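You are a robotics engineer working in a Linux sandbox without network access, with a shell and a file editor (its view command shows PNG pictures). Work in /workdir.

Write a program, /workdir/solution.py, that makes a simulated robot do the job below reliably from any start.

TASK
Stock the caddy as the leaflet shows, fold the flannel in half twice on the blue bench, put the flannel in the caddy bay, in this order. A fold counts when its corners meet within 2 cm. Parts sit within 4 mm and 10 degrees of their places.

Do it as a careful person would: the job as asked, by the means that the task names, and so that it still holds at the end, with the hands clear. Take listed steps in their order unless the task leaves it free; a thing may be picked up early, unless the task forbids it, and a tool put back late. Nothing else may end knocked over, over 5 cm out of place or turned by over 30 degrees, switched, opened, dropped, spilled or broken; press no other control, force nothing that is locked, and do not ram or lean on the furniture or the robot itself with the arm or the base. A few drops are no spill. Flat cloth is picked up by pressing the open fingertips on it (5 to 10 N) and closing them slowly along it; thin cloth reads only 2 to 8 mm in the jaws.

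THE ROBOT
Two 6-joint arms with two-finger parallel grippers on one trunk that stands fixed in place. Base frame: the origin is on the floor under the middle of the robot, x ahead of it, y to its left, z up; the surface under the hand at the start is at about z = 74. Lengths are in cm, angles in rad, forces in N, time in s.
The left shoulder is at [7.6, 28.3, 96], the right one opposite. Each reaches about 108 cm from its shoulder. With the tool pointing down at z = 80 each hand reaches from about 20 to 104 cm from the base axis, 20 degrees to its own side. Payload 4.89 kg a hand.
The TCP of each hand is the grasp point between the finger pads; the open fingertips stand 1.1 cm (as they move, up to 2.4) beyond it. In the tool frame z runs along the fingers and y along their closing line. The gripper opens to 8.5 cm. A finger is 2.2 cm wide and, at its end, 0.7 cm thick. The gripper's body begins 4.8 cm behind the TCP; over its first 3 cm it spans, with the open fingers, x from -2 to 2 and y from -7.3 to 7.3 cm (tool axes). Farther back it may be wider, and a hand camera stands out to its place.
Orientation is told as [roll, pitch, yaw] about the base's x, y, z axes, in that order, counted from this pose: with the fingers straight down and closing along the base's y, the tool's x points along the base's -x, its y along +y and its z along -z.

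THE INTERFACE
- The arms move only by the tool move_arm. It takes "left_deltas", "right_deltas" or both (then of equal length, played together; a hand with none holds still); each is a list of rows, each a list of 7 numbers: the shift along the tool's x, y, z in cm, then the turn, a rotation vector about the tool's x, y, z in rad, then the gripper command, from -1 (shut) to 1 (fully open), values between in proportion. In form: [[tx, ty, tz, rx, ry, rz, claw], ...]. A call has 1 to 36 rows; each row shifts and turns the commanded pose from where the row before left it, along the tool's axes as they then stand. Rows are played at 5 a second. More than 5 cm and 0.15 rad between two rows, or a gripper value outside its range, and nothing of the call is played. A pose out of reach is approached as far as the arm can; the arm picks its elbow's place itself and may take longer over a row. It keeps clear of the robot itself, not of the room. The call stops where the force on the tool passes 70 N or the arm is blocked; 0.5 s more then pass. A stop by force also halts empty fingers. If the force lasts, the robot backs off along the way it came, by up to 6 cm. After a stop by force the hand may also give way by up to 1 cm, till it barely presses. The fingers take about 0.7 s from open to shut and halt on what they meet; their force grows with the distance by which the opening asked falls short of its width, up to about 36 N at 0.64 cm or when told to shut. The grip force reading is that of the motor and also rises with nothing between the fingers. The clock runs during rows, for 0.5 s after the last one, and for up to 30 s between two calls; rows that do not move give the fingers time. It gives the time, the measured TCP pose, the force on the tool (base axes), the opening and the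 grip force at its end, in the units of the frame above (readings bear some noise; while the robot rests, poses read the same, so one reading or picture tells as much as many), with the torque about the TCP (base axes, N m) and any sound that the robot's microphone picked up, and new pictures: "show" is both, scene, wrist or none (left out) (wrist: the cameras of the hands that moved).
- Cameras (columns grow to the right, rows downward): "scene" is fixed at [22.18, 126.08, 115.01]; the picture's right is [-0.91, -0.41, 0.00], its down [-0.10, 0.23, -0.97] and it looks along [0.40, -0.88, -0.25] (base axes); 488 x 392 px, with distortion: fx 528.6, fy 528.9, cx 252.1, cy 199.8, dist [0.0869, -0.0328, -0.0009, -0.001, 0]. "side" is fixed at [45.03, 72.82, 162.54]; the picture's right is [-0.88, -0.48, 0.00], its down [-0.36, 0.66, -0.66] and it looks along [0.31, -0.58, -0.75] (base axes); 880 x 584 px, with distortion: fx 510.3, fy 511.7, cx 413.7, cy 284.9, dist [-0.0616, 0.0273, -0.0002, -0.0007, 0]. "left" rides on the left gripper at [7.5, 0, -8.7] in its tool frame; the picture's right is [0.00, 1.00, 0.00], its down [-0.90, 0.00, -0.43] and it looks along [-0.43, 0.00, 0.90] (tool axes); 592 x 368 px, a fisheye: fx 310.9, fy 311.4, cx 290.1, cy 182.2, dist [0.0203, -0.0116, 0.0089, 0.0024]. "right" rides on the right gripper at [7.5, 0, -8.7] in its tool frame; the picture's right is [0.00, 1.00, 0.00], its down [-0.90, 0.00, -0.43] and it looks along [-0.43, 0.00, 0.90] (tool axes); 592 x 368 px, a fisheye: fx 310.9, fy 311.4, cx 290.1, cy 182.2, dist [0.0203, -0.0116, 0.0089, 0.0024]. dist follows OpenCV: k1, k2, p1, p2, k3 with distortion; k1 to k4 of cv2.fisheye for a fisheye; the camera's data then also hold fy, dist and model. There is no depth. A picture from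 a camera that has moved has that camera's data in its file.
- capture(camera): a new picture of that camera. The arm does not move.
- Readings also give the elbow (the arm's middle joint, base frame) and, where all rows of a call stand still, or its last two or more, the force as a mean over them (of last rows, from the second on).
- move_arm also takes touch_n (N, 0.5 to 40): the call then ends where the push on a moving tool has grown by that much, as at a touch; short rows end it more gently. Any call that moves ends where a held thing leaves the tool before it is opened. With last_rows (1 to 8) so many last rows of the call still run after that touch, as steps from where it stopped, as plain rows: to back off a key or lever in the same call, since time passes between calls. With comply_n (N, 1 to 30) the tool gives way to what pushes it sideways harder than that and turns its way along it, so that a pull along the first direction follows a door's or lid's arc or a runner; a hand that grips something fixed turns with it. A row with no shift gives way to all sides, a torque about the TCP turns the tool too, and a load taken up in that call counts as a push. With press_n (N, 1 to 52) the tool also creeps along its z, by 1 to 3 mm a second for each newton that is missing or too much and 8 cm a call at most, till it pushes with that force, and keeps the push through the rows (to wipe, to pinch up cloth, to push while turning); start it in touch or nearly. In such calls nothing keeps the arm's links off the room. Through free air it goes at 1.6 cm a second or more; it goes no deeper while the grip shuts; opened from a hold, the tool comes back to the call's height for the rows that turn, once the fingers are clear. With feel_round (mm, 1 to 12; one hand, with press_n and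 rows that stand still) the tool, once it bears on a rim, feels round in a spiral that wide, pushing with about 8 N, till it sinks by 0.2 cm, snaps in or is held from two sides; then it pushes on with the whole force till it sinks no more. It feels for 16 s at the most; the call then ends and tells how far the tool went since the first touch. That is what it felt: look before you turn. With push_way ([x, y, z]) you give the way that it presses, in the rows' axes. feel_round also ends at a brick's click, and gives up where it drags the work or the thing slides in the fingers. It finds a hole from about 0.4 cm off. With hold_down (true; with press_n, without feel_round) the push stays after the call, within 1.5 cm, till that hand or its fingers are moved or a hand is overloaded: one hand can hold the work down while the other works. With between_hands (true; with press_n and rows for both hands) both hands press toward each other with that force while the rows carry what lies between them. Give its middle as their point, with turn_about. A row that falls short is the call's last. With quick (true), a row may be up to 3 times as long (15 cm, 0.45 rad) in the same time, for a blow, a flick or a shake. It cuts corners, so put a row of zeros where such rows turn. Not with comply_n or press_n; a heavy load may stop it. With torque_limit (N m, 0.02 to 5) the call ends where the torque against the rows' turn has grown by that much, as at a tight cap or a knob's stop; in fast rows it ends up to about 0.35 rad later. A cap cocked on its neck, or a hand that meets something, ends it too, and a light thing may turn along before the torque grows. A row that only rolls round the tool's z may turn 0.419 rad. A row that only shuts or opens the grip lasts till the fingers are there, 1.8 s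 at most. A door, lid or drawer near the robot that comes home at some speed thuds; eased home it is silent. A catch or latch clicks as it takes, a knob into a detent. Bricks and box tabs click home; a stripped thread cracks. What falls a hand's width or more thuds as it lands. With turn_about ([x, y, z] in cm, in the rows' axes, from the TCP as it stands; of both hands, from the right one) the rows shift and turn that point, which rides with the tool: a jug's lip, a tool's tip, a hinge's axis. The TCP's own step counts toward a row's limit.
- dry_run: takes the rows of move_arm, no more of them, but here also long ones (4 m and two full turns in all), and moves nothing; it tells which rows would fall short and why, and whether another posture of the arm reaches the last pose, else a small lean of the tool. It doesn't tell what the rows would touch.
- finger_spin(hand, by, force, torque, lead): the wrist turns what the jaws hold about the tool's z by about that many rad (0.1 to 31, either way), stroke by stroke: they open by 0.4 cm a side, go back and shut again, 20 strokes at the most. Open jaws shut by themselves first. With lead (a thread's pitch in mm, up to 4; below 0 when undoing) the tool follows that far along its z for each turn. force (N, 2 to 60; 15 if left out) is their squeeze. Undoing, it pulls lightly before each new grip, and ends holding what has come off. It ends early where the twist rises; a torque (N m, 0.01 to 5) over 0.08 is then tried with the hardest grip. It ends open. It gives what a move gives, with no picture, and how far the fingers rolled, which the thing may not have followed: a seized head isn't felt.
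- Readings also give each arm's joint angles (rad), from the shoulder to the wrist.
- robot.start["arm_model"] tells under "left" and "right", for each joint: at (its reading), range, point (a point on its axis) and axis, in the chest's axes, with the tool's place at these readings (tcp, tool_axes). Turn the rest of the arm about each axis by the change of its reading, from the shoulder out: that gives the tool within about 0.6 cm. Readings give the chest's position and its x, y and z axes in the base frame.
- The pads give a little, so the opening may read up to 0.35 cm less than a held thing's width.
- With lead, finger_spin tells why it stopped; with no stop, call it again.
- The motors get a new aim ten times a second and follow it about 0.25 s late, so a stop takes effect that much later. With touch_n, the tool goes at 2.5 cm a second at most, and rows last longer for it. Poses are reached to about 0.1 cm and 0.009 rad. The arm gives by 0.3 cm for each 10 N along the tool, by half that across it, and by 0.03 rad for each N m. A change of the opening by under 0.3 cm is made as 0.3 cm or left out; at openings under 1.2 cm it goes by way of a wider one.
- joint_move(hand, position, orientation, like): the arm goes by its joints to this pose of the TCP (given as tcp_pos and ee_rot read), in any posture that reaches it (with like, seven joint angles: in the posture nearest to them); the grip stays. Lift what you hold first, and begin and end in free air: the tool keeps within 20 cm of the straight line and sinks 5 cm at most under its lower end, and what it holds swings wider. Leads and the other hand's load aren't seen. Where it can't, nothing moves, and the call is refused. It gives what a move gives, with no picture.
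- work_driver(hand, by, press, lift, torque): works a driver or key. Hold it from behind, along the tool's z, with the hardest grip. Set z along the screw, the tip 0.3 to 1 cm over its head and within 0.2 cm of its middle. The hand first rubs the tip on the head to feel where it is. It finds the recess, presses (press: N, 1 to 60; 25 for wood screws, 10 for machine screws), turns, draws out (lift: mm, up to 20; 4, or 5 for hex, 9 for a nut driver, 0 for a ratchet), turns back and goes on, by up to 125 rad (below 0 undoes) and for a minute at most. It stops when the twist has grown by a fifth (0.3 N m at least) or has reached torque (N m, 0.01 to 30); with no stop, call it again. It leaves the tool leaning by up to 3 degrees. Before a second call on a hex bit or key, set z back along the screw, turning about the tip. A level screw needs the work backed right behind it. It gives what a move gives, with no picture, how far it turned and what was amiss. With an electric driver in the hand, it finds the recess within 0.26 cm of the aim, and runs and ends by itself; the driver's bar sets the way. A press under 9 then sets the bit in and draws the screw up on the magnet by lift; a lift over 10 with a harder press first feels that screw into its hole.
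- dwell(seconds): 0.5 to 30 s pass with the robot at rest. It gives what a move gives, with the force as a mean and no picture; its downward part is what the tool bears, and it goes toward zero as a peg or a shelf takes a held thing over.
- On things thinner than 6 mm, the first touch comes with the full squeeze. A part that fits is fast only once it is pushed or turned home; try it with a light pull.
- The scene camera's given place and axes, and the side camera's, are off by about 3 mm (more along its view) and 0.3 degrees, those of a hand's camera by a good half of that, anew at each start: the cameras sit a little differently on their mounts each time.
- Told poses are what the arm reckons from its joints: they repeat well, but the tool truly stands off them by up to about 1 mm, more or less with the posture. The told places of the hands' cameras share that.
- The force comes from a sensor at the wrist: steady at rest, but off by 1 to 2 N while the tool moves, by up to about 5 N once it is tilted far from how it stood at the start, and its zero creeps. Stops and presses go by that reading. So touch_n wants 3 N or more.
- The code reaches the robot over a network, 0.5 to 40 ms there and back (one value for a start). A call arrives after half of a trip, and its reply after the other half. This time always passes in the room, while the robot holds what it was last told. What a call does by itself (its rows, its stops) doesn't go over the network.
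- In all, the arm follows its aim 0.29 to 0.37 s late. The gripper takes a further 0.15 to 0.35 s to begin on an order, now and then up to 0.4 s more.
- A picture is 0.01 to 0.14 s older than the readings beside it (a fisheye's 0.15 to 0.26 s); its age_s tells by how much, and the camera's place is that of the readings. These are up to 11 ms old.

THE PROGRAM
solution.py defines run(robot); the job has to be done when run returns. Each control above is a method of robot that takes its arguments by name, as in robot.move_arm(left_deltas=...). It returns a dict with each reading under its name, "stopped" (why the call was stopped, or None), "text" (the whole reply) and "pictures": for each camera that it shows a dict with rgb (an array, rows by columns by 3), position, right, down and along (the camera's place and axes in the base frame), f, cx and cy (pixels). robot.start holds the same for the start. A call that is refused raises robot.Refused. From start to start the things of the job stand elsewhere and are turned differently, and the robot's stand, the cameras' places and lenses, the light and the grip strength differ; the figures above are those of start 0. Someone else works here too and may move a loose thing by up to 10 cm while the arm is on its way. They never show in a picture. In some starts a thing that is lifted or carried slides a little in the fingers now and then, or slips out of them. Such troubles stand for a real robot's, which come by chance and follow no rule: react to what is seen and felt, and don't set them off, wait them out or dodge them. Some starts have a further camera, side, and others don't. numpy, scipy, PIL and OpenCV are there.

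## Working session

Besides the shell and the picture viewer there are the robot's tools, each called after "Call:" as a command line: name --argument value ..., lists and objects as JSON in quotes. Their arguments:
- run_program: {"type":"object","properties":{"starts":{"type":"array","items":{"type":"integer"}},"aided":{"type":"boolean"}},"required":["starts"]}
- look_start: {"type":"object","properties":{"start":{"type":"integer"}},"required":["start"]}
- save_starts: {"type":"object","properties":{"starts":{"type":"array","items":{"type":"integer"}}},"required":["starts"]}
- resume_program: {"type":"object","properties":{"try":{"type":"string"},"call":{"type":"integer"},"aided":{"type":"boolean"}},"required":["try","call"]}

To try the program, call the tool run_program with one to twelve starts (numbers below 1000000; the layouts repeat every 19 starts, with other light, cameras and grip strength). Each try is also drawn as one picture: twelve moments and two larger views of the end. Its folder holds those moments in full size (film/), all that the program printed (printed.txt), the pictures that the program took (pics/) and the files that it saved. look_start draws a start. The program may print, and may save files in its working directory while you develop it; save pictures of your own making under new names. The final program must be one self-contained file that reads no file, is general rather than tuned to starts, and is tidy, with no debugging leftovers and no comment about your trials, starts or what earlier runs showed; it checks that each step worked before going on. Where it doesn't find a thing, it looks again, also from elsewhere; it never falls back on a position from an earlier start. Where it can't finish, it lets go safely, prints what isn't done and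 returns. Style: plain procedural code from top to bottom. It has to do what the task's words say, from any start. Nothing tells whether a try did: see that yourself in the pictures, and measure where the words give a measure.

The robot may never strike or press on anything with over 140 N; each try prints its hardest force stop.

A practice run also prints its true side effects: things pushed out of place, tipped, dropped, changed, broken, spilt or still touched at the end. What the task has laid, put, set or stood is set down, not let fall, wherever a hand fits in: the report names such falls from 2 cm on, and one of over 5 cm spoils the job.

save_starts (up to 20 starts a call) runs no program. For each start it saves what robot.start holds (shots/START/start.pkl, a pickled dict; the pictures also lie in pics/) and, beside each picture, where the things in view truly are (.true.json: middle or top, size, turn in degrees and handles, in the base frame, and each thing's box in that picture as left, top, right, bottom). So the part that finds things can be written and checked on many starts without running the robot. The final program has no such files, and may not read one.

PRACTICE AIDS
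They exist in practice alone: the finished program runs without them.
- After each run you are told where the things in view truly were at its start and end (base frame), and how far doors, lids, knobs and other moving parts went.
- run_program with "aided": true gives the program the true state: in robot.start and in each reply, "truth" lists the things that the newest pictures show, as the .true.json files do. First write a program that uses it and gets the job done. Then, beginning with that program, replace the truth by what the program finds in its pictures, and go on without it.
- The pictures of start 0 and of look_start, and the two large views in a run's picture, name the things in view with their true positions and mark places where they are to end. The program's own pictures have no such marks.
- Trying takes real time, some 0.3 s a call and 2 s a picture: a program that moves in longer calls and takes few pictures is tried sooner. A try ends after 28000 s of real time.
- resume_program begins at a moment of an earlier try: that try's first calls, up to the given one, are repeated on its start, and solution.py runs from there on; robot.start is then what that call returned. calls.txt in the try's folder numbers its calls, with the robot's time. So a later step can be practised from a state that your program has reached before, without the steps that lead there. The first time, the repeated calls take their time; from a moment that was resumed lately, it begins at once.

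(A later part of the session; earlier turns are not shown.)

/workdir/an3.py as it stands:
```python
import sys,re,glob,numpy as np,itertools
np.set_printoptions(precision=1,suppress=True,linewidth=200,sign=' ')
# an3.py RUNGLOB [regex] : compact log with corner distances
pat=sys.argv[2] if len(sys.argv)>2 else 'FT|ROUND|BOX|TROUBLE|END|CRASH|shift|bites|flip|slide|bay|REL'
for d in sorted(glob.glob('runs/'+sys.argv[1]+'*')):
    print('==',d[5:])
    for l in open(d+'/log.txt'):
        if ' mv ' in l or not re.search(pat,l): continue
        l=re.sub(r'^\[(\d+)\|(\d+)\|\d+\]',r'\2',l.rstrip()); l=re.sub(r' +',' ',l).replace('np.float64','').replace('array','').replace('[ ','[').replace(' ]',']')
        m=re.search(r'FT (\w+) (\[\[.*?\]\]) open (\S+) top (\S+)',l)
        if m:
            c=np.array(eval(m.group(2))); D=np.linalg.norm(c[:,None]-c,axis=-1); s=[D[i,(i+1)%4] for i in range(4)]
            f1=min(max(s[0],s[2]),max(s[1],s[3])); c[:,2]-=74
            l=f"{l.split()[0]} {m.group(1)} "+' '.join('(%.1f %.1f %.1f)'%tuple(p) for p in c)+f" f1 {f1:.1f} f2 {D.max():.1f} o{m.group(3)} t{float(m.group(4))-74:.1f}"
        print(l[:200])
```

```bash
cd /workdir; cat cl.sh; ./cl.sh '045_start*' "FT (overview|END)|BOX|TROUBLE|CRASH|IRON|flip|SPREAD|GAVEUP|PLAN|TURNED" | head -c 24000
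```

```text
#!/bin/bash
python3 an3.py $1 "${2:-FT (overview|ironed|END|inbay)|BOX|TROUBLE|END|CRASH|IRON|flip|SPREAD|GAVEUP}" | sed -E "s/ \{'(left|right)': \([0-9.-]+\).*//; s/'//g; s/ragged/r/; s/overview/ov/; s/np\.//g" | cut -c1-130
== 045_start105
271 ov (107.1 28.5 0.8) (103.4 18.8 0.1) (105.1 10.9 4.0) (92.0 23.8 0.1) f1 15.8 f2 18.8 o0.26 t6.6
271 BOX 0 [100.92 17.07 0.37 21.16 15.86] r 4.51 [1.99 2.84 -0.33 5.] False
271 SPREAD None
329 ov (86.8 -21.9 0.1) (88.3 -13.7 1.4) (92.9 17.5 1.6) (76.1 -5.5 0.1) f1 28.5 f2 39.9 o0.45 t2.6
329 BOX 0 [89.34 -3.42 0.12 11.55 38.58] r 4.49 [5.4 -1.33 -1.76 3.61] False
329 SPREAD ((21.1), False, ([4.]))
342 TURNED near True None
351 ov (66.4 -12.6 0.5) (72.6 15.9 0.6) (103.5 11.1 1.1) (99.2 -15.0 1.6) f1 29.2 f2 44.0 o0.9 t2.2
351 BOX 0 [84.81 -1.19 -0.19 31.27 28.5] r 1.51 [0.31 0. -2.09 1.08] False
351 SPREAD ((21.3), True_, ([4., 4.]))
364 TURNED near True 33.1
373 ov (91.8 -14.1 0.6) (95.8 14.6 0.7) (63.2 18.5 -1.3) (64.7 -10.6 -4.3) f1 29.3 f2 43.4 o0.92 t1.3
373 BOX 0 [78.85 1.82 -0.12 30.39 29.26] r 1.07 [0.14 0.66 0.14 1.05] False
373 SPREAD ((20.8), True_, ([4., 4.]))
383 TURNED near False 33.1
392 ov (64.8 -14.9 0.1) (62.8 13.0 -2.0) (95.2 17.1 0.4) (97.9 -12.1 1.1) f1 29.3 f2 44.1 o0.99 t1.2
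392 BOX 0 [81.4 0.75 0.1 30.87 29.4] r 0.77 [-0.24 -0.28 0.15 0.25] False
392 SPREAD None
435 ov (82.7 2.0 0.3) (92.9 16.7 1.7) (76.4 -9.7 0.3) (94.9 -17.5 3.5) f1 20.3 f2 34.3 o0.39 t3.5
435 BOX 0 [86.94 -2.76 0.08 13.24 32.66] r 3.71 [3.44 4.26 -3.03 -2.42] False
435 SPREAD None
474 ov (65.0 5.9 0.3) (87.4 15.6 0.1) (83.8 -7.0 0.1) (85.5 -19.3 1.4) f1 24.4 f2 35.0 o0.74 t2.7
474 BOX 0 [86.12 0.09 0.6 28.09 32.48] r 4.88 [0.1 1.04 2.58 8.76] False
474 SPREAD ((24.9), True_, ([4. , 3.9]))
484 TURNED near True 29.1
493 ov (90.1 14.4 0.5) (61.1 10.9 1.2) (64.5 -21.2 0.7) (93.6 -18.0 0.1) f1 29.3 f2 43.8 o0.98 t1.4
493 BOX 0 [77.16 -3.43 0.09 29.74 33.13] r 0.36 [0.08 -0.2 0.45 0.63] True
493 PLAN 0.28 [0.45 0.08 -0.19 0.63] [1. 0.09 -0.09 1.]
493 PLAN 0.41 [0.63 -0.19 0.08 0.45] [1. 0.09 0.09 -1.]
504 ov (90.4 14.0 0.5) (63.0 10.1 2.3) (62.4 -19.3 -1.5) (91.4 -18.9 0.1) f1 29.0 f2 43.6 o0.94 t2.3
504 BOX 0 [76.92 -2.91 0.02 28.63 32.92] r 0.50 [1.28 -0.12 0.4 0.47] True
504 flip draw 0 pitch 0.0
527 ov (90.4 14.0 0.4) (90.0 14.4 0.3) (91.2 -18.9 0.7) (91.5 -19.0 0.1) f1 0.7 f2 33.4 o0.49 t1.4
527 BOX 1 [83.8 -2.65 0.02 14.49 33.33] r 0.21 [0.49 0.05 0.44 0.38] False
530 IRON left [90.5 14.19] 0.4 0.23
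538 IRON right [91.51 -19.11] 0.4 0.13
546 ov (90.5 14.0 0.1) (90.4 14.5 0.2) (91.2 -18.9 0.5) (91.5 -19.1 0.1) f1 0.5 f2 33.6 o0.5 t1.4
546 BOX 1 [83.82 -2.64 0.03 14.49 33.46] r 0.15 [0.48 0.03 0.26 0.45] False
557 ov (101.1 -9.8 0.2) (101.6 -9.2 0.3) (68.3 -9.4 0.6) (68.1 -9.7 0.1) f1 0.8 f2 33.5 o0.53 t1.3
557 BOX 1 [84.97 -2.75 -0. 33.58 14.44] r 0.25 [0.11 0.09 0.09 0.54] False
568 ov (95.2 -9.5 0.1) (95.6 -9.0 0.2) (62.4 -9.2 0.1) (63.3 -9.5 -1.5) f1 1.9 f2 33.2 o0.51 t1.2
568 BOX 1 [79. -2.47 -0. 33.5 14.47] r 0.22 [0.18 0.02 0.08 0.67] True
568 flip draw 2 pitch 0.1
591 ov (93.3 -9.0 0.1) (93.7 -8.6 0.2) (93.9 -8.8 0.9) (92.9 -9.1 2.5) f1 1.9 f2 2.5 o0.26 t2.5
591 BOX 2 [85.82 -1.96 -0.01 16.83 14.6] r 0.15 [0.33 0.13 0.2 0.43] False
594 IRON right [94.06 -9.29] 0.4 0.45
602 ov (93.3 -9.1 0.1) (93.7 -8.7 0.1) (94.3 -9.3 0.5) (93.6 -10.0 2.0) f1 1.8 f2 2.3 o0.27 t2.0
602 BOX 2 [86.47 -2.29 -0.04 16.9 15.] r 0.29 [0.44 0.05 0.67 0.47] False
613 ov (69.0 -2.8 0.1) (69.0 -3.4 0.2) (68.3 -3.4 0.6) (68.1 -2.3 2.1) f1 1.9 f2 2.4 o0.27 t2.1
613 BOX 2 [79.13 -2.18 -0.78 14.76 16.83] r 0.23 [0.25 0.42 -0.04 0.68] False
624 ov (62.6 -2.5 -0.2) (62.5 -3.0 -0.1) (61.7 -3.0 0.5) (61.6 -2.0 2.0) f1 1.8 f2 2.5 o0.27 t2.0
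624 BOX 2 [72.56 -1.99 0.77 16.95 14.74] r 0.67 [-0.11 0.65 0.28 0.07] False
667 END (84.2 -30.5 0.6) (83.8 -30.8 0.7) (83.4 -30.2 1.1) (84.3 -29.7 2.5) f1 1.7 f2 2.2 o0.27 t2.5
== 045_start90
248 ov (97.0 23.4 2.9) (90.8 15.5 0.1) (91.3 6.1 3.2) (82.4 25.6 0.1) f1 15.0 f2 21.7 o0.25 t5.8
248 BOX 0 [86.63 15.34 -0.35 14.28 17.12] r 2.33 [0.32 2.98 -0.62 -0.22] False
248 SPREAD None
274 ov (71.8 -13.2 0.1) (82.1 -21.0 1.1) (69.3 9.6 0.1) (86.7 8.8 0.1) f1 17.4 f2 33.2 o0.52 t2.9
274 BOX 0 [80.95 -2.73 0.1 16.04 33.81] r 2.09 [1.12 3.95 -1.37 1.18] False
274 SPREAD ((13.7), False, ([4.]))
284 TURNED near True None
293 ov (59.3 -0.7 1.0) (59.8 -15.9 0.1) (93.4 -15.3 0.3) (85.2 7.5 0.2) f1 24.2 f2 37.1 o0.75 t1.8
293 BOX 0 [75.95 -4.71 0.01 34.16 21.66] r 0.58 [0.3 -0.19 1.33 0.58] True
293 SPREAD ((26.5), False, ([4.]))
304 TURNED near True None
313 ov (66.8 20.1 0.5) (96.1 19.5 1.1) (95.9 -13.6 0.9) (66.4 -13.3 0.1) f1 29.5 f2 44.5 o0.99 t1.2
313 BOX 0 [81.4 3.05 -0.01 29.52 33.31] r 0.26 [0.05 0.27 -0. 0.36] False
313 PLAN 0.0 [-0. 0.05 0.27 0.36] [1. -0.01 0.01 1.]
313 PLAN 0.0 [0.36 0.27 0.05 -0.] [1. -0.01 -0.01 -1.]
324 ov (57.5 19.9 -1.6) (86.2 19.8 1.1) (86.6 -13.3 0.9) (57.6 -13.4 -1.3) f1 29.1 f2 44.2 o0.96 t1.2
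324 BOX 0 [71.93 3.09 -0. 29.24 33.23] r 0.48 [0.04 0.05 0.1 0.51] True
324 flip draw 1 pitch -0.2
347 ov (85.2 20.5 0.2) (85.8 19.8 0.5) (85.6 -13.7 0.1) (86.6 -12.9 0.4) f1 1.3 f2 34.2 o0.52 t1.6
347 BOX 1 [78.58 3.17 0.04 14.15 33.81] r 0.24 [0.35 0.26 0.46 0.54] False
350 IRON left [85.17 20.41] 0.5 0.21
358 IRON right [86.29 -13.56] 0.5 0.21
366 ov (85.2 20.5 0.2) (85.8 19.8 0.4) (85.5 -13.7 0.1) (86.5 -12.9 0.4) f1 1.3 f2 34.2 o0.52 t1.6
366 BOX 1 [78.6 3.18 0.03 14.22 33.83] r 0.24 [0.26 0.25 0.51 0.53] False
377 ov (97.5 -3.4 0.2) (96.8 -4.1 0.4) (63.4 -3.9 0.1) (64.2 -4.9 0.4) f1 1.3 f2 34.1 o0.51 t1.7
377 BOX 1 [80.07 3.06 0.03 33.74 14.24] r 0.22 [0.2 0.69 0.28 -0.08] False
388 ov (91.1 -4.1 0.1) (90.3 -4.7 0.4) (57.5 -3.4 -1.3) (57.9 -4.4 -0.2) f1 1.5 f2 33.6 o0.51 t1.5
388 BOX 1 [73.97 2.98 -0. 33.86 14.42] r 0.30 [0.01 0.11 0.33 0.11] True
388 flip draw 0 pitch 0.0
411 ov (90.7 -4.1 0.2) (89.9 -4.7 0.2) (90.4 -3.8 0.5) (90.5 -4.4 0.3) f1 1.0 f2 1.1 o0.26 t1.8
411 BOX 2 [82.41 3.06 -0.03 16.5 14.55] r 0.14 [0.15 0.32 -0.06 0.26] False
414 IRON right [90.39 -4.49] 0.3 0.44
422 ov (90.7 -4.1 0.2) (90.0 -4.8 0.2) (90.7 -4.3 0.5) (90.6 -4.5 0.3) f1 0.9 f2 1.0 o0.26 t1.7
422 BOX 2 [82.64 2.97 -0.03 16.57 14.63] r 0.15 [0.31 0.26 -0.05 0.38] False
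433 ov (62.4 1.7 0.2) (62.4 2.7 0.2) (62.3 2.0 0.5) (62.2 2.1 0.3) f1 0.8 f2 1.0 o0.27 t1.6
433 BOX 2 [73.3 3.13 -0.75 14.98 16.57] r 0.11 [0.25 0.27 0.15 0.4] False
444 ov (56.7 2.0 -0.5) (56.6 3.0 -0.3) (56.5 2.3 0.1) (56.5 2.4 -0.3) f1 0.8 f2 1.0 o0.27 t1.6
444 BOX 2 [67.41 3.08 0.78 16.62 14.96] r 0.63 [-0.11 0.32 0.23 0.16] False
489 END (78.6 -30.0 0.7) (79.4 -29.3 0.7) (79.1 -29.8 1.2) (78.9 -29.8 0.8) f1 0.8 f2 1.1 o0.26 t2.3
== 045_start91
78 TROUBLE the brush slipped out of the fingers
280 ov (91.0 42.5 4.1) (91.2 33.8 0.1) (90.3 29.0 2.8) (81.1 39.4 0.1) f1 11.1 f2 14.1 o0.26 t6.6
280 BOX 0 [85.44 33.18 -0.03 17.47 14.56] r 1.96 [1.39 3.25 1.07 1.43] False
280 SPREAD None
306 ov (59.8 -1.1 0.3) (80.9 -14.0 2.4) (67.8 11.8 0.3) (77.7 22.3 0.2) f1 24.8 f2 36.5 o0.57 t2.9
306 BOX 0 [78.79 4.32 -0.62 24.01 30.5] r 5.81 [0.73 0.14 9.77 0.47] False
306 SPREAD ((18.7), True_, ([4., 4.]))
314 TROUBLE an arm was stopped while it carried the flannel
318 TURNED near True None
327 ov (91.4 13.0 0.1) (73.4 14.2 2.0) (56.3 9.0 0.1) (57.7 12.5 0.1) f1 18.1 f2 35.3 o0.41 t3.4
327 BOX 0 [72.79 6.91 0.02 36.37 11.91] r 2.41 [1.73 0.45 0.41 4.15] True
327 SPREAD ((25.4), False, ([4.]))
337 TURNED near True None
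346 ov (88.9 16.5 0.7) (61.2 6.3 0.1) (72.8 -21.9 3.5) (80.5 -14.0 0.2) f1 29.5 f2 41.7 o0.82 t3.5
346 BOX 0 [80.41 -3.74 0.35 29.12 33.03] r 5.62 [0.53 1.54 0.25 6.88] False
346 SPREAD ((21.3), True_, ([4., 4.]))
356 TURNED near True 33.1
365 ov (82.2 14.2 0.4) (81.8 -14.3 1.1) (53.6 -15.0 -5.4) (54.3 14.1 -5.0) f1 28.9 f2 41.3 o0.84 t1.1
365 BOX 0 [67.48 -0.43 0.01 29.18 28.83] r 0.33 [0.13 0.01 0.24 0.62] True
365 SPREAD ((21.0), False, ([4.]))
376 TURNED near False None
385 ov (57.7 -15.0 0.8) (86.9 -14.0 0.1) (86.2 19.3 0.1) (56.7 17.9 0.2) f1 29.5 f2 44.6 o1.0 t1.3
385 BOX 0 [72.01 1.99 0.03 29.03 33.29] r 0.20 [0.12 -0.25 0.33 0.51] False
385 PLAN 0.08 [0.33 0.12 -0.25 0.51] [1. 0.03 -0.03 1.]
385 PLAN 0.13 [0.51 -0.25 0.12 0.33] [1. 0.03 0.03 -1.]
396 ov (52.7 -14.7 -2.2) (81.1 -14.3 0.1) (81.3 18.9 0.1) (52.3 18.3 -1.8) f1 29.1 f2 44.2 o0.97 t1.1
396 BOX 0 [66.54 2.05 0.01 29.06 33.23] r 0.49 [0.33 0.86 0.24 0.99] True
396 flip draw 0 pitch -0.3
419 ov (81.3 -14.4 0.9) (81.2 -14.6 0.1) (81.3 18.9 0.1) (80.4 18.7 0.3) f1 0.9 f2 33.5 o0.52 t1.6
419 BOX 1 [73.87 2.03 0.01 14.29 33.5] r 0.15 [0.19 0.18 0.23 -0.11] False
422 IRON left [80.89 18.82] 0.2 0.21
430 IRON right [81.31 -14.59] -0.1 0.22
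438 ov (81.3 -14.5 0.5) (81.2 -14.7 0.1) (81.3 18.9 0.1) (80.4 19.0 0.2) f1 0.9 f2 33.7 o0.52 t1.6
438 BOX 1 [73.86 2.06 0. 14.32 33.48] r 0.11 [0.12 0.28 0.32 0.] False
449 ov (58.3 -5.4 0.5) (58.1 -5.3 0.1) (91.7 -5.4 0.1) (91.8 -4.5 0.2) f1 0.9 f2 33.7 o0.51 t1.6
449 BOX 1 [74.77 1.99 0. 33.32 14.66] r 0.13 [0.05 0.2 0.25 -0.16] False
460 ov (52.4 -5.4 -0.6) (53.6 -5.2 -1.9) (85.6 -5.4 0.1) (85.8 -4.4 0.2) f1 1.8 f2 33.4 o0.49 t1.7
460 BOX 1 [68.66 1.96 0. 33.63 14.7] r 0.25 [0.1 -0.05 0.32 0.01] True
460 flip draw 0 pitch -0.2
483 ov (85.7 -4.7 0.4) (85.1 -4.7 1.3) (85.2 -5.5 0.1) (85.3 -4.7 0.3) f1 1.1 f2 1.4 o0.27 t2.0
483 BOX 2 [77.5 2.28 -0.03 16.57 14.92] r 0.17 [0.18 0.5 -0.31 0.51] False
486 IRON right [85.48 -5.46] 0.5 0.43
494 ov (85.8 -4.7 0.4) (85.4 -4.9 1.4) (85.2 -5.6 0.1) (85.3 -4.7 0.3) f1 1.1 f2 1.5 o0.26 t1.9
494 BOX 2 [77.57 2.23 -0.03 16.61 14.81] r 0.12 [0.1 0.42 -0.32 0.36] False
505 ov (57.5 0.7 0.4) (57.7 1.1 1.4) (57.3 1.7 0.1) (57.9 1.0 0.3) f1 1.1 f2 1.5 o0.27 t1.9
505 BOX 2 [68.52 2.03 -0.77 15.31 16.59] r 0.15 [0.37 0.38 0.39 0.31] False
516 ov (51.5 0.8 -0.3) (51.5 1.2 0.9) (51.3 1.8 -0.7) (51.9 1.1 -0.4) f1 1.3 f2 1.7 o0.27 t1.9
516 BOX 2 [62.43 1.92 0.78 16.69 15.31] r 0.98 [-0.08 0.36 0.4 0.36] False
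560 END (72.4 -25.9 0.9) (73.2 -25.8 1.8) (72.8 -25.0 0.6) (72.7 -26.0 0.8) f1 1.2 f2 1.5 o0.26 t2.9
== 045_start92
238 ov (93.8 23.1 3.9) (93.1 14.1 0.1) (93.6 5.9 3.0) (81.4 21.3 0.1) f1 13.1 f2 19.9 o0.22 t6.4
238 BOX 0 [89.34 13.59 0.04 14.43 16.6] r 2.41 [0.16 2.42 1.26 1.96] False
238 SPREAD None
278 ov (73.9 -8.9 0.1) (75.1 -15.0 0.1) (56.5 7.1 0.1) (82.8 20.5 0.1) f1 29.5 f2 36.3 o0.73 t2.6
278 BOX 0 [76.48 -0.26 0.49 27.93 32.02] r 4.77 [0.39 3.77 -0.15 7.55] False
278 SPREAD ((21.3), True_, ([4., 4.]))
288 TURNED near True 33.1
297 ov (52.7 7.5 -3.0) (57.2 -19.9 0.1) (89.3 -12.8 1.5) (83.2 13.9 0.1) f1 27.9 f2 42.6 o0.95 t2.3
297 BOX 0 [69.99 -3.02 0.2 33.05 28.54] r 0.64 [1.55 0.68 0.16 -0.41] False
297 PLAN 1.6 [0.16 1.55 0.68 -0.41] [0.98 0.2 -0.2 0.98]
297 PLAN 2.0 [-0.41 0.68 1.55 0.16] [0.98 0.2 0.2 -0.98]
308 ov (53.9 10.9 -3.2) (54.0 -16.9 -1.3) (86.3 -15.7 0.1) (84.0 13.2 0.1) f1 29.0 f2 42.5 o0.95 t1.2
308 BOX 0 [69.07 -2.29 0.05 32.39 28.81] r 0.61 [1.34 0.71 0.32 0.38] True
308 flip draw 1 pitch -0.2
331 ov (83.8 13.0 0.4) (84.4 -14.8 1.5) (85.6 -15.1 0.1) (82.7 13.5 0.1) f1 1.9 f2 28.7 o0.5 t1.7
331 BOX 1 [76.31 -1.51 0.05 16.38 29.1] r 0.28 [0.13 0.29 0.32 0.41] False
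334 IRON left [83.62 13.49] 0.3 0.21
342 IRON right [85.34 -15.6] 0.4 0.27
350 ov (84.0 13.0 0.7) (84.7 -15.1 1.3) (85.6 -15.1 0.1) (82.7 13.6 0.1) f1 1.6 f2 28.8 o0.5 t1.7
350 BOX 1 [76.36 -1.55 0.05 16.49 29.08] r 0.21 [0.15 0.2 0.22 0.28] False
361 ov (88.2 -9.4 0.9) (60.0 -9.3 1.3) (60.0 -10.2 0.1) (88.9 -8.1 0.1) f1 1.7 f2 29.0 o0.5 t1.7
361 BOX 1 [74.03 -1.24 0.01 29.54 16.35] r 0.27 [0.1 0.18 -0.37 0.26] False
372 ov (81.1 -9.7 0.9) (52.5 -9.2 0.2) (53.4 -10.0 -1.2) (81.8 -8.5 0.1) f1 1.8 f2 29.3 o0.51 t1.7
372 BOX 1 [67.12 -1.33 -0.01 29.57 16.4] r 0.31 [0.46 0.21 -0.47 0.31] True
372 flip draw 0 pitch -0.3
395 ov (81.2 -9.9 0.2) (81.5 -9.7 0.2) (80.6 -10.4 1.1) (81.7 -8.8 0.1) f1 1.5 f2 2.2 o0.27 t1.5
395 BOX 2 [75.07 -1.16 -0.09 14.93 16.67] r 0.12 [0.25 0.44 0.27 0.43] False
398 IRON right [81.73 -10.17] 0.4 0.51
406 ov (81.2 -9.9 0.2) (81.5 -9.8 0.3) (80.6 -10.4 1.1) (81.7 -8.9 0.1) f1 1.3 f2 2.1 o0.27 t1.5
406 BOX 2 [75.09 -1.15 -0.09 14.97 16.68] r 0.11 [0.22 0.47 0.3 0.42] False
417 ov (57.6 -0.2 0.2) (57.6 -0.4 0.2) (57.7 0.6 1.0) (58.2 -1.2 0.1) f1 1.3 f2 2.1 o0.27 t1.7
417 BOX 2 [68.73 -0.69 -0.75 17. 14.65] r 0.18 [0.44 0.37 0.19 0.67] False
428 ov (51.6 0.4 -0.2) (51.5 0.2 -0.1) (51.6 1.2 0.8) (52.3 -0.6 -1.0) f1 1.5 f2 2.6 o0.27 t1.7
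428 BOX 2 [62.59 -0.42 -0.77 17.05 14.8] r 0.43 [0.46 0.07 0.12 0.64] False
473 END (73.6 -34.5 1.0) (73.6 -34.7 1.1) (74.5 -34.1 1.5) (73.5 -35.5 0.9) f1 1.2 f2 1.8 o0.26 t1.9
== 045_start93
103 TROUBLE the brush slipped out of the fingers
334 ov (95.5 37.2 1.6) (92.8 27.5 0.1) (96.1 17.4 1.4) (80.2 33.2 0.1) f1 15.9 f2 22.5 o0.26 t5.8
334 BOX 0 [90.02 25.11 0.31 17.42 18.34] r 5.30 [0.18 3.77 -0.92 3.92] False
334 SPREAD None
374 ov (62.5 -1.8 1.0) (75.9 22.2 2.3) (71.6 13.5 0.1) (81.7 -13.9 0.1) f1 22.7 f2 36.6 o0.55 t2.7
374 BOX 0 [79.12 5.69 -0.45 23.61 27.68] r 4.91 [0.79 0.49 6.86 -0.49] False
374 SPREAD ((21.0), False, ([4.]))
387 TURNED near True None
396 ov (89.2 -16.2 0.7) (92.5 11.7 0.1) (59.6 16.2 0.1) (55.9 -13.3 0.1) f1 29.7 f2 44.3 o0.99 t1.1
396 BOX 0 [74.1 -0.33 -0.11 33.21 28.89] r 0.49 [0.21 0.14 0.66 0.76] False
399 IRON right [89.65 -16.36] 0.8 0.17
407 ov (89.2 -16.3 0.1) (92.5 11.7 0.1) (59.6 16.2 0.1) (55.9 -13.3 0.1) f1 29.7 f2 44.3 o0.99 t0.9
407 BOX 0 [74.14 -0.35 -0.11 33.22 28.92] r 0.43 [0.16 0.23 0.8 1.01] False
407 PLAN 2.34 [0.8 0.16 0.23 1.01] [0.99 -0.11 0.11 0.99]
407 PLAN 7.8 [1.01 0.23 0.16 0.8] [0.99 -0.11 -0.11 -0.99]
418 ov (85.5 -14.8 0.1) (85.6 13.7 0.1) (53.8 14.3 -1.7) (52.9 -15.3 -1.7) f1 29.6 f2 43.7 o0.94 t0.9
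418 BOX 0 [69.31 -0.48 -0.01 31.93 29.06] r 0.52 [0.1 0.42 0.61 0.57] True
418 flip draw 0 pitch -0.2
441 ov (85.5 -14.7 0.1) (85.0 14.2 0.1) (84.8 13.7 2.0) (85.2 -15.2 0.5) f1 2.0 f2 29.4 o0.52 t2.0
441 BOX 1 [76.95 -0.4 0. 16.25 29.47] r 0.20 [0.28 0.05 0.25 0.24] False
444 IRON left [85. 14.42] 0.3 0.23
452 IRON right [85.16 -15.14] 0.2 0.23
460 ov (85.5 -14.7 0.1) (85.1 14.2 0.1) (85.3 13.8 1.3) (85.3 -15.2 0.5) f1 1.3 f2 29.4 o0.52 t1.4
460 BOX 1 [76.96 -0.45 0. 16.3 29.51] r 0.18 [0.36 0.07 0.11 0.27] False
471 ov (59.7 -9.3 0.1) (88.6 -8.4 0.1) (88.2 -8.5 1.4) (59.1 -9.0 0.5) f1 1.4 f2 29.5 o0.52 t1.4
471 BOX 1 [73.71 -0.26 0.03 29.33 16.47] r 0.16 [0.1 0.25 0.35 -0.5] False
482 ov (53.4 -9.3 -1.3) (81.7 -8.7 0.1) (81.3 -8.8 1.4) (52.3 -9.0 -0.7) f1 1.4 f2 29.4 o0.49 t1.4
482 BOX 1 [66.92 -0.41 0.01 28.9 16.52] r 0.33 [0.33 0.26 0.37 -0.5] True
482 flip draw 0 pitch -0.3
505 ov (80.9 -8.0 1.5) (81.2 -8.0 0.1) (80.8 -8.2 0.4) (82.2 -7.7 0.2) f1 1.5 f2 1.9 o0.26 t2.3
505 BOX 2 [74.45 0.13 0.03 14.18 16.7] r 0.19 [0.02 0.22 0.45 0.32] False
508 IRON right [81.63 -8.] 0.3 0.45
516 ov (81.3 -8.4 1.3) (81.2 -8.0 0.1) (80.8 -8.2 0.4) (82.2 -7.7 0.2) f1 1.5 f2 1.6 o0.26 t2.3
516 BOX 2 [74.54 0.03 0.02 14.17 16.79] r 0.16 [0.1 0.23 0.54 0.29] False
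527 ov (57.3 1.3 1.3) (57.6 1.1 0.1) (57.7 1.5 0.4) (57.1 0.1 0.2) f1 1.5 f2 1.6 o0.27 t2.3
527 BOX 2 [68.2 0.37 -0.77 16.82 14.49] r 0.33 [0.36 0.46 -0.1 0.44] False
538 ov (51.6 1.7 1.1) (52.2 1.4 -1.2) (51.9 1.8 0.1) (51.4 0.5 -0.2) f1 1.8 f2 2.4 o0.26 t2.3
538 BOX 2 [62.35 0.53 0.78 14.46 16.89] r 0.60 [0.03 0.4 0.33 -0.15] False
584 END (74.6 -24.8 1.8) (74.5 -24.9 0.6) (74.7 -24.8 1.0) (73.5 -25.3 1.0) f1 1.3 f2 1.4 o0.26 t2.7
== 045_start95
46 TROUBLE the jar slipped out of the fingers
137 TROUBLE the eraser slipped out of the fingers
291 ov (97.4 22.6 0.4) (95.0 13.3 0.1) (95.9 4.3 2.1) (80.1 21.1 0.1) f1 17.4 f2 23.1 o0.28 t5.9
291 BOX 0 [89.73 12.8 0.08 17.6 18.45] r 4.02 [0.43 3.68 0.18 1.6] False
291 SPREAD None
317 ov (69.4 -6.7 0.1) (87.2 -17.4 1.3) (70.6 7.2 0.4) (88.8 19.9 1.9) f1 22.2 f2 37.3 o0.53 t2.6
317 BOX 0 [81.74 1.53 -0.02 17.86 35.74] r 4.00 [7.29 4.15 -0.1 -2.37] False
317 SPREAD ((18.7), False, ([4.]))
327 TURNED near True None
336 ov (90.5 13.6 0.7) (95.9 -2.6 0.1) (66.3 -8.9 0.5) (62.0 6.4 0.5) f1 17.1 f2 35.1 o0.54 t2.8
336 BOX 0 [79. 0.88 0.06 31.26 15.65] r 2.06 [-0.2 1.56 1.21 -1.61] False
336 SPREAD ((23.6), True_, ([4., 4.]))
344 TROUBLE the flannel slipped out of the fingers
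358 ov (75.4 -2.6 0.1) (72.4 -17.4 0.9) (75.6 7.4 0.1) (78.3 15.9 0.1) f1 15.1 f2 33.8 o0.49 t3.7
358 BOX 0 [76.08 -3.25 0.32 16.99 33.25] r 3.26 [1.09 -1.23 0.38 8.79] False
358 SPREAD None
383 ov (71.4 -9.0 0.1) (80.8 -18.7 1.7) (68.4 10.1 0.2) (89.2 16.1 0.1) f1 21.6 f2 35.8 o0.55 t2.9
383 BOX 0 [80.87 -0.83 -0.07 16.52 35.62] r 3.58 [1.99 4.99 -0.78 1.57] False
383 SPREAD ((23.7), False, ([4.]))
393 TURNED near True None
402 ov (66.3 -18.1 0.1) (93.4 -15.1 0.1) (94.1 15.8 1.1) (65.6 15.3 1.3) f1 28.5 f2 43.9 o0.99 t1.3
402 BOX 0 [80.25 -0.76 0.03 29.17 32.86] r 0.23 [0.55 0.25 0.41 1.71] False
405 IRON right [95.54 -16.85] 1.7 0.2
413 ov (70.8 -22.2 0.1) (97.3 -18.6 0.1) (98.1 12.1 1.0) (69.5 11.2 1.3) f1 28.6 f2 43.8 o0.98 t1.4
413 BOX 0 [84.45 -4.62 0.04 29.15 32.87] r 0.30 [0.58 0.3 0.41 1.38] False
413 PLAN 3.25 [0.41 0.58 0.3 1.38] [1. 0.04 -0.04 1.]
413 PLAN 10.37 [1.38 0.3 0.58 0.41] [1. 0.04 0.04 -1.]
424 ov (58.1 -19.9 -1.7) (84.4 -17.6 0.1) (86.1 13.2 1.0) (57.8 13.5 -1.5) f1 28.4 f2 43.4 o0.96 t1.3
424 BOX 0 [72.13 -3.03 -0.01 28.6 32.84] r 0.30 [0.27 0.22 0.45 1.6] True
424 flip draw 1 pitch -0.2
447 ov (84.7 -19.5 2.6) (83.2 -17.4 0.1) (84.6 13.8 0.5) (85.8 13.0 0.1) f1 3.6 f2 33.4 o0.5 t2.6
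447 BOX 1 [78.45 -3.03 -0.02 14.43 33.64] r 0.18 [0.04 0.25 0.8 0.06] False
450 IRON left [85.92 13.65] 0.8 0.19
458 IRON right [85.59 -19.83] 0.1 0.26
466 ov (85.0 -19.8 1.7) (83.5 -17.7 0.1) (84.6 13.8 0.4) (85.9 13.3 0.1) f1 3.0 f2 33.6 o0.5 t1.7
466 BOX 1 [78.46 -3. -0.02 14.43 33.62] r 0.15 [0.13 0.22 0.85 -0.03] False
477 ov (63.6 -10.1 1.9) (65.8 -8.6 0.1) (97.1 -8.5 0.4) (96.7 -9.8 0.1) f1 3.2 f2 33.6 o0.51 t1.9
477 BOX 1 [80.2 -2.96 0.02 33.45 14.4] r 0.21 [0.24 0.41 -0.19 0.45] False
488 ov (57.0 -10.1 0.9) (59.6 -8.6 0.0) (90.6 -9.0 0.4) (90.0 -10.2 0.1) f1 3.1 f2 33.6 o0.51 t1.6
488 BOX 1 [73.8 -3.06 0. 33.47 14.41] r 0.25 [0.41 -0.02 -0.1 0.44] True
488 flip draw 0 pitch 0.0
511 ov (90.7 -9.9 0.2) (87.8 -8.4 1.9) (90.4 -8.9 0.1) (90.1 -10.1 0.1) f1 3.2 f2 3.7 o0.27 t2.1
511 BOX 2 [82.3 -2.9 -0.01 16.92 14.49] r 0.19 [0.34 0.39 0.12 0.62] False
514 IRON right [90.63 -10.28] 0.6 0.47
522 ov (90.8 -10.3 0.2) (88.5 -9.7 2.6) (90.5 -9.1 0.1) (90.2 -10.4 0.1) f1 3.3 f2 3.4 o0.26 t2.6
522 BOX 2 [82.54 -3.01 -0.03 16.93 14.67] r 0.24 [0.33 0.35 0.2 0.93] False
533 ov (62.3 -4.4 0.2) (64.1 -2.9 2.6) (63.3 -5.0 0.1) (62.6 -3.9 0.1) f1 3.4 f2 3.4 o0.27 t2.6
533 BOX 2 [73.31 -2.72 -0.74 14.72 16.97] r 0.17 [0.43 0.49 0.11 0.59] False
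544 ov (56.2 -3.6 -0.4) (57.8 -2.3 2.5) (57.2 -4.2 -0.5) (56.7 -3.2 -0.8) f1 3.6 f2 3.6 o0.27 t2.5
544 BOX 2 [67.16 -2.44 0.77 17.03 14.79] r 0.68 [0.32 0.56 0.61 0.14] False
589 END (77.8 -35.2 1.0) (80.0 -35.3 2.8) (78.0 -35.7 0.6) (78.1 -35.0 0.6) f1 2.8 f2 3.0 o0.26 t2.8
```

```bash
cd /workdir; cat dev/r1.py dev/x1.py; cat src/a_core.py
```

```text
import traceback
def run(robot):
    restore(robot, "031_start20/s0309.pkl"); state["rounds"] = 5
    try:
        state["loop"] = 1, -state["box"][1], 0, 0, 0
        find_front()
        spread_ = spread
        def stop(*a): raise SystemExit
        globals()["spread"] = stop
        fold_and_stow()
    except Trouble as t:
        log("END", t); ft("trouble", True)
    except SystemExit:
        log("STOP")
    except Exception:
        log("CRASH", traceback.format_exc())
import traceback
def corner(i):
    return ft("now", True)[i]
def run(robot):
    restore(robot, "039_start59/s0347.pkl")
    try:
        park("left")
        for i, inward in ((1, unit([1, 1])), (0, unit([-1, 1]))):
          for force, wait, inset in ((5, 2, 0.8), (5, 20, 0.8), (25, 2, 0.8), (25, 15, 0.8), (25, 2, 2.5)) if i == 1 else ((25, 2, 1.5), (25, 25, 1.5)):
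            c = corner(i)
            tip = c[:2] - inward * (c[2] - 74) * 0.4
            yaw = wrap(bearing(inward), math.pi)
            p0, axes = standing(tip + (inset + 3.0) * inward, 0.45, yaw, (0, 0))
            p1, _ = standing(tip + inset * inward, 0.45, yaw, (0, 0))
            travel({"right": [(p0 + 4 * UP, axes, 0.0), (p0,)]}, step=3.0, rest=1)
            move("right", p1, step=1.0)
            move("right", p1 - UP, step=0.4, touch_n=3.0)
            play({"right": [(*state["pose"]["right"], 0.0)] * 10}, press_n=force, hold_down=True)
            note(robot.dwell(seconds=wait)); log("F", state["reply"]["right_contact_force"])
            ft("pressed", True)
            move("right", place_of("right") + 4 * UP, step=1.5, rest=3)
            log("EXP", i, force, wait, inset, c, corner(i))
    except Exception:
        log("CRASH", traceback.format_exc())
"""Stock the shoe-shine caddy, spread and fold the flannel, and lay it in the caddy's bay.

Lengths are in cm, angles in rad, all in the base frame. Everything is found with the hand cameras.
"""
import itertools
import math
import time, pickle  #DEV

import cv2
import numpy as np
from scipy import ndimage
from scipy.optimize import least_squares
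from scipy.spatial.transform import Rotation

BENCH_Z = 74.0
AHEAD = np.array([1.0, 0.0])
LEFT = np.array([0.0, 1.0])
UP = np.array([0.0, 0.0, 1.0])
DOWN = np.diag([-1.0, 1.0, -1.0])
HANDS = ("left", "right")
OTHER = {"left": "right", "right": "left"}
SIDE = {"left": 1.0, "right": -1.0}
CAMERA_AT = np.array([7.5, 0.0, -8.7])
OPEN = 8.5

state = {}
np.set_printoptions(precision=2, suppress=True, linewidth=200)  #DEV
def log(*a):  #DEV
    if 'logf' in state: print(f"[{state['reply']['time']:.0f}|{state['calls']}|{time.time()-state['t0']:.0f}]", *a, file=state['logf'], flush=True)  #DEV
def ft(tag, snap=False):  #DEV
    if snap:  #DEV
        r = state["robot"].capture(camera="scene"); state["calls"] += 1  #DEV
        if r.get("truth"): state["T"].update({t["name"]: t for t in r["truth"]})  #DEV
    f = state["T"].get("flannel")  #DEV
    if f and "own_corners" in f: c = np.array(f["own_corners"]); log("FT", tag, c.tolist(), "open", f["lies_open"], "top", f["top_z"], "sides", np.linalg.norm(c - np.roll(c, 1, 0), axis=1).round(1), np.linalg.norm(c[:2] - c[2:], axis=1).round(1)); return c  #DEV


def rel(tag, hands):  #DEV
    c = ft(tag, True)  #DEV
    if c is not None: [log("REL", tag, h, tip_of(h), opening(h)) for h in hands]  #DEV
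def keep(tag):  #DEV
    pickle.dump({k: v for k, v in state.items() if k not in ("robot", "logf", "reply", "pose", "t0")}, open(f"s{state['calls']:04d}.pkl", "wb")); log("KEEP", tag, state["calls"])  #DEV
def restore(robot, path):  #DEV
    begin(robot); state.update(pickle.load(open("/workdir/runs/" + path, "rb"))); note(robot.start); state["calls"] -= 1  #DEV
class Trouble(Exception):
    """A step did not work out."""


# ---------------------------------------------------------------- geometry

def unit(v):
    return np.asarray(v, float) / (np.linalg.norm(v) + 1e-12)


def heading(angle):
    return np.array([math.cos(angle), math.sin(angle)])


def bearing(v):
    return math.atan2(v[1], v[0])


def across(v):
    return np.array([-v[1], v[0]])


def frame(angle):
    """Rows for the way of this angle and the way to its left."""
    return np.array([heading(angle), across(heading(angle))])


def wrap(angle, period=2 * math.pi):
    return (angle + period / 2) % period - period / 2


def at_height(xy, z):
    return np.array([xy[0], xy[1], z], float)


def spin(rotvec):
    return cv2.Rodrigues(np.asarray(rotvec, float))[0]


def angle_between(a, b):
    return Rotation.from_matrix(a.T @ b).magnitude()


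def tool_axes(yaw=0.0, lean=(0.0, 0.0)):
    """Fingers down, turned by yaw, then their tips swung toward `lean` by its length."""
    return spin([lean[1], -lean[0], 0.0]) @ spin(yaw * UP) @ DOWN


def yaw_and_lean(axes):
    lean = unit(axes[:2, 2]) * math.acos(np.clip(-axes[2, 2], -1, 1))
    return bearing((spin([-lean[1], lean[0], 0.0]) @ axes @ DOWN)[:, 0]), lean


def tip_length(width):
    """How far the fingertips stand beyond the TCP at this opening."""
    return math.sqrt(5.73 ** 2 - (width / 2 - 0.54) ** 2) - 3.27


def shoulder(hand):
    return np.array([6.0, 42.0 * SIDE[hand], 96.0])


def arm_plane(hand, position, axes):
    """The wrist's place as seen from the shoulder, and the bearing of the upright plane in which the arm swings."""
    wrist = position - 24.2 * axes[:, 2] - shoulder(hand)
    return wrist, bearing(wrist) + SIDE[hand] * math.asin(13.4 / max(np.hypot(*wrist[:2]), 30.0))


def spare_reach(hand, position, axes):
    """Length left in the arm at this pose; negative where the pose cannot be taken."""
    wrist, plane = arm_plane(hand, position, axes)
    normal = at_height(across(heading(plane)), 0)
    link = np.cross(axes[:, 2], normal)
    if np.hypot(*wrist[:2]) < 30 or np.linalg.norm(link) < 0.35 or abs(yaw_and_lean(axes)[0] - plane) > 2.8:
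        return -1.0
    return 81.7 - np.linalg.norm(wrist - (wrist @ normal) * normal - 10.0 * unit(link))


def arm_balls(hand, position, axes):
    """Rows of (x, y, z, radius) that cover the end of the forearm, the wrist, the gripper and, in the last six, the fingers."""
    wrist, plane = arm_plane(hand, position, axes)
    normal = at_height(across(heading(plane)), 0)
    link = unit(np.cross(axes[:, 2], normal))
    knee = wrist - 10.0 * link
    forearm = knee + SIDE[hand] * 13.4 * normal
    rods = [(wrist, knee - 4.0 * link, 4.5), (knee, forearm, 5.0), (forearm, 0.7 * forearm + 5.0 * UP, 4.5)]
    rods = [(start + shoulder(hand), end + shoulder(hand), radius) for start, end, radius in rods]
    rods += [(position + axes @ start, position + axes @ end, radius) for start, end, radius in (
        ((0, -5.0, -4.5), (0, 5.0, -4.5), 2.3), ((0, 0, -8), (0, 0, -28), 4.2), ((4, 0, -12), CAMERA_AT, 2.5),
        ((-4.5, 0, -10.5), (-4.5, 0, -13), 2.2), ((0, -2.5, 0), (0, 2.5, 0), 2.0))]
    return np.vstack([np.c_[np.linspace(start, end, 6), np.full(6, radius)] for start, end, radius in rods])


def gap_between(first, second):
    """The least distance between two sets of balls."""
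    return (np.linalg.norm(first[:, None, :3] - second[:, :3], axis=-1) - first[:, None, 3] - second[:, 3]).min()


def outward(hand, xy):
    return unit(np.asarray(xy)[:2] - shoulder(hand)[:2])


# ---------------------------------------------------------------- moving the arms

def note(reply):
    state["reply"] = reply
    state["calls"] += 1  #DEV
    if reply.get("truth"): state["T"].update({t["name"]: t for t in reply["truth"]})  #DEV
    for hand in HANDS:
        axes = Rotation.from_euler("xyz", reply[hand + "_ee_rot"]).as_matrix() @ DOWN
        state["pose"][hand] = (np.array(reply[hand + "_tcp_pos"], float), axes)
    return reply


def begin(robot):
    state.update(robot=robot, pose={}, mount={hand: np.zeros(6) for hand in HANDS})
    state.update(calls=-1, T={}, t0=time.time(), logf=open("log.txt", "w"), shots=0)  #DEV
    note(robot.start)
    state["asked"] = {hand: min(opening(hand), OPEN) for hand in HANDS}


def place_of(hand):
    return state["pose"][hand][0]


def axes_of(hand):
    return state["pose"][hand][1]


def yaw_of(hand):
    return yaw_and_lean(axes_of(hand))[0]


def opening(hand):
    return state["reply"][hand + "_width"]


def play(tracks, **options):
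    """Plays lists of (position, axes, opening), one entry a row. Tells whether nothing stopped them."""
    count = max(len(track) for track in tracks.values())
    tracks = {hand: track + track[-1:] * (count - len(track)) for hand, track in tracks.items()}
    before = dict(state["pose"])
    for first in range(0, count, 36):
        deltas = {}
        for hand, track in tracks.items():
            rows = []
            for position, axes, width in track[first:first + 36]:
                last_position, last_axes = before[hand]
                turn = Rotation.from_matrix(last_axes.T @ axes).as_rotvec()
                row = [*last_axes.T @ (position - last_position), *turn, np.clip(2 * width / OPEN - 1, -1, 1)]
                rows.append([float(value) for value in row])
                before[hand] = (position, axes)
                state["asked"][hand] = width
            deltas[hand + "_deltas"] = rows
        reply = note(state["robot"].move_arm(**deltas, show="none", **options))
        for h in tracks: log("   mv", h, place_of(h), "err", place_of(h) - before[h][0], f"{angle_between(axes_of(h), before[h][1]):.3f}", "ypl", np.r_[yaw_and_lean(axes_of(h))], "F", reply[h + "_contact_force"], "M", np.round(100 * axes_of(h).T @ reply[h + "_moment"], 1), "w", opening(h), reply[h + "_grip_force"], (reply["stopped"] or "")[:110], options or "", [v for k, v in reply.items() if "sound" in k or "heard" in k] or "")  #DEV
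        if not reply["stopped"] and max(np.linalg.norm(place_of(hand) - before[hand][0]) for hand in tracks) > 1.5: log("TEXT", reply["text"][520:1000].replace("\n", " "))  #DEV
        if reply["stopped"] or max(np.linalg.norm(place_of(hand) - before[hand][0]) for hand in tracks) > 2.0:
            return False
    return True


def travel(ways, step=4.0, rest=0, **options):
    """Takes the hands together through lists of (position, axes, opening); None keeps a value."""
    now = {hand: (*state["pose"][hand], state["asked"][hand]) for hand in ways}
    tracks = {hand: [] for hand in ways}
    for index in range(max(len(way) for way in ways.values())):
        goals, count = {}, 1
        for hand, way in ways.items():
            wish = (*way[min(index, len(way) - 1)], None, None, None)
            goals[hand] = [old if new is None else new for old, new in zip(now[hand], wish)]
            turn = np.r_[yaw_and_lean(goals[hand][1])] - np.r_[yaw_and_lean(now[hand][1])]
            count = max(count, math.ceil(np.linalg.norm(goals[hand][0] - now[hand][0]) / step),
                        math.ceil((abs(turn[0]) + np.linalg.norm(turn[1:])) / 0.14))
        for hand in ways:
            start, end = (np.r_[(pose[0], *yaw_and_lean(pose[1]))] for pose in (now[hand], goals[hand]))
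            for mix in np.linspace(start, end, count + 1)[1:]:
                tracks[hand].append((mix[:3], tool_axes(mix[3], mix[4:]), goals[hand][2]))
        now = goals
    return play({hand: track + track[-1:] * rest for hand, track in tracks.items()}, **options)


def move(hand, position=None, axes=None, width=None, **options):
    return travel({hand: [(position, axes, width)]}, **options)


def settle(hand, position, axes):
    """Trims away what is left of the pose error."""
    for _ in range(4):
        tip_error = place_of(hand) - position + 5 * (axes_of(hand) - axes)[:, 2]
        if np.linalg.norm(tip_error) < 0.04 and angle_between(axes_of(hand), axes) < 0.006:
            break
        move(hand, position, axes, rest=1)


def route(hand, position, axes, height, width=None):
    """Way points that go up to `height`, across and down again."""
    start = place_of(hand)
    way = [(at_height(start, height),)] if start[2] < height - 0.5 else []
    way.append((at_height(position, max(height, position[2])), axes, width))
    return way + ([(position,)] if position[2] < height else [])


def park(*hands):
    rests = {hand: np.array([46.0, 50.0 * SIDE[hand], 104.0]) for hand in hands}
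    ways = {hand: route(hand, rest, tool_axes(), BENCH_Z + 14) for hand, rest in rests.items() if np.linalg.norm(place_of(hand) - rest) > 1}
    if ways:
        travel(ways, step=4.8)


# ---------------------------------------------------------------- pictures

def mounted(view, mount):
    """The camera's place and axes, corrected for how it sits on the hand."""
    position, axes = view["told"]
    return {**view, "position": position + axes @ mount[:3], "axes": axes @ spin(mount[3:])}


def project(view, points):
    local = (np.asarray(points, float) - view["position"]) @ view["axes"]
    radius = np.hypot(local[..., 0], local[..., 1]) + 1e-9
    angle = np.arctan2(radius, local[..., 2])
    bent = angle * np.polyval([*view["dist"][::-1], 1.0], angle ** 2)
    return view["centre"] + view["focal"] * local[..., :2] * (bent / radius)[..., None]


def rays(view, pixels):
    flat = (np.asarray(pixels, float) - view["centre"]) / view["focal"]
    bent = np.linalg.norm(flat, axis=-1) + 1e-9
    angle = bent
    for _ in range(5):
        angle = bent / np.polyval([*view["dist"][::-1], 1.0], angle ** 2)
    local = np.concatenate([flat * (np.sin(angle) / bent)[..., None], np.cos(angle)[..., None]], -1)
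    return local @ view["axes"].T


def on_level(view, pixels, z):
    ray = rays(view, pixels)
    return view["position"] + ray * ((z - view["position"][2]) / np.minimum(ray[..., 2], -1e-3))[..., None]


def sample(image, pixels, outside=0.0):
    return ndimage.map_coordinates(np.asarray(image, np.float32), [pixels[..., 1], pixels[..., 0]], order=1, cval=outside)


def box_points(xs, ys, zs):
    return np.array([[x, y, z] for x in xs for y in ys for z in zs], float)


def hull_mask(view, clouds, margin=0):
    mask = np.zeros(view["rgb"].shape[:2], np.uint8)
    for cloud in clouds:
        cv2.fillConvexPoly(mask, cv2.convexHull(np.round(project(view, cloud)).astype(np.int32)), 1)
    return cv2.dilate(mask, disc(margin)) > 0


def disc(radius):
    return cv2.getStructuringElement(cv2.MORPH_ELLIPSE, (2 * int(radius) + 1,) * 2)


def finger_clouds(position, axes, width):
    """Convex point sets that cover the fingers and their links."""
    half, tip, clouds = width / 2, tip_length(width), []
    for side in (-1, 1):
        end = box_points((-1.1, 1.1), (side * half, side * (half + 0.75)), (tip,))
        root = box_points((-1.1, 1.1), (side * half, side * (half + 1.3)), (tip - 3.8,))
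        knuckle = box_points((-1.9, 1.9), (side * (half + 0.1), side * (half + 3.3)), (tip - 3.9,))
        base = box_points((-2.0, 2.0), (side * 0.5, side * 7.0), (-4.8, -7.0))
        clouds += [np.vstack([end, root]), np.vstack([knuckle, base])]
    return [position + cloud @ axes.T for cloud in clouds]


def make_view(picture, hand, pose, width):
    """A picture with its camera, and with its colours taken relative to the bench's blue."""
    axes = np.array([picture["right"], picture["down"], picture["along"]], float).T
    view = mounted({"rgb": np.asarray(picture["rgb"]), "told": (np.array(picture["position"], float), axes),
                    "centre": np.array([picture["cx"], picture["cy"]]), "dist": list(picture["dist"]),
                    "focal": np.array([picture["f"], picture["fy"]]), "pose": pose}, state["mount"][hand])
    colour = cv2.GaussianBlur(view["rgb"].astype(np.float32), (0, 0), 0.8) + 1
    blue = (colour[..., 2] > 1.3 * colour[..., 0]) & (colour[..., 2] > 1.1 * colour[..., 1]) & (colour[..., 2] > 40)
    if blue.mean() > 0.04 or ("blue", hand) not in state:
        state["blue", hand] = np.median(colour[blue], 0) if blue.any() else np.array([70.0, 87.0, 107.0])
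    colour /= state["blue", hand]
    logs = np.log(colour)
    view.update(colour=colour, red=logs[..., 0] - logs[..., 1], blue=logs[..., 2] - logs[..., 1], light=logs[..., 1])
    view["seen"] = ~hull_mask(view, finger_clouds(*pose, width), 7)
    view["bench"] = (np.abs(view["red"] - view["blue"]) < 0.2) & (np.abs(view["blue"]) < 0.14) & view["seen"]
    return view


def look(hand):
    reply = state["robot"].capture(camera=hand)
    picture = reply["pictures"][hand]
    state["calls"] += 1; state["shots"] += 1  #DEV
    if reply.get("truth"): state["T"].update({t["name"]: t for t in reply["truth"]})  #DEV
    pickle.dump((picture, hand, state["pose"][hand], opening(hand), state["mount"][hand], reply.get("truth")), open(f"v{state['calls']:04d}.pkl", "wb"))  #DEV
    log("   look", hand)  #DEV
    return make_view(picture, hand, state["pose"][hand], opening(hand))


def camera_pose(camera, yaw=0.0, lean=(0.0, 0.0)):
    axes = tool_axes(yaw, lean)
    return np.asarray(camera, float) - axes @ CAMERA_AT, axes


# ---------------------------------------------------------------- maps of the bench

CELL = 0.25
MAP_ORIGIN = np.array([40.0, -80.0])
MAP_XY = MAP_ORIGIN + CELL * np.stack(np.mgrid[:380, :640], -1)


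def to_map(view, image, z=BENCH_Z):
    points = np.concatenate([MAP_XY, np.full(MAP_XY.shape[:2] + (1,), z)], -1)
    return sample(image, project(view, points))


def map_value(grid, xy, outside=0.0):
    return sample(grid, ((np.asarray(xy)[..., :2] - MAP_ORIGIN) / CELL)[..., ::-1], outside)


def largest(mask):
    labels, count = ndimage.label(mask)
    return labels == 1 + np.argmax(np.bincount(labels.ravel())[1:]) if count else np.zeros_like(mask, bool)


def filled_hull(mask):
    hull = np.zeros(mask.shape, np.uint8)
    if mask.any():
        cv2.fillConvexPoly(hull, cv2.convexHull(np.argwhere(mask)[:, ::-1].astype(np.int32)), 1)
    return hull > 0


def bare_bench(views):
    """Map of where some picture shows the bare blue top."""
    bare = np.any([to_map(view, view["bench"]) > 0.5 for view in views], 0).astype(np.uint8)
    return cv2.morphologyEx(cv2.morphologyEx(bare, cv2.MORPH_CLOSE, disc(1)), cv2.MORPH_OPEN, disc(2)) > 0


def depth_inside(mask):
    return ndimage.distance_transform_edt(mask) * CELL


def note_things(free):
    """Keeps maps of how far each place is from what takes up the bench's top, and from its edge."""
    taken = cv2.morphologyEx((state["top"] & ~free).astype(np.uint8), cv2.MORPH_OPEN, disc(5)) > 0
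    taken |= caddy_map(0.0) | block_map()
    state["room"] = depth_inside(~taken) - depth_inside(taken)
    state["inside"] = depth_inside(state["top"]) - depth_inside(~state["top"])


def overlap(balls, height):
    """How deep these balls reach into the bench, or into things of this height on it."""
    low = balls[:, 2] - balls[:, 3] - BENCH_Z
    things = np.minimum(balls[:, 3] - map_value(state["room"], balls, 9.0), height - low)
    bench = np.minimum(balls[:, 3] + map_value(state["inside"], balls, -9.0), -low)
    return max(things.max(), bench.max(), 0.0)
```

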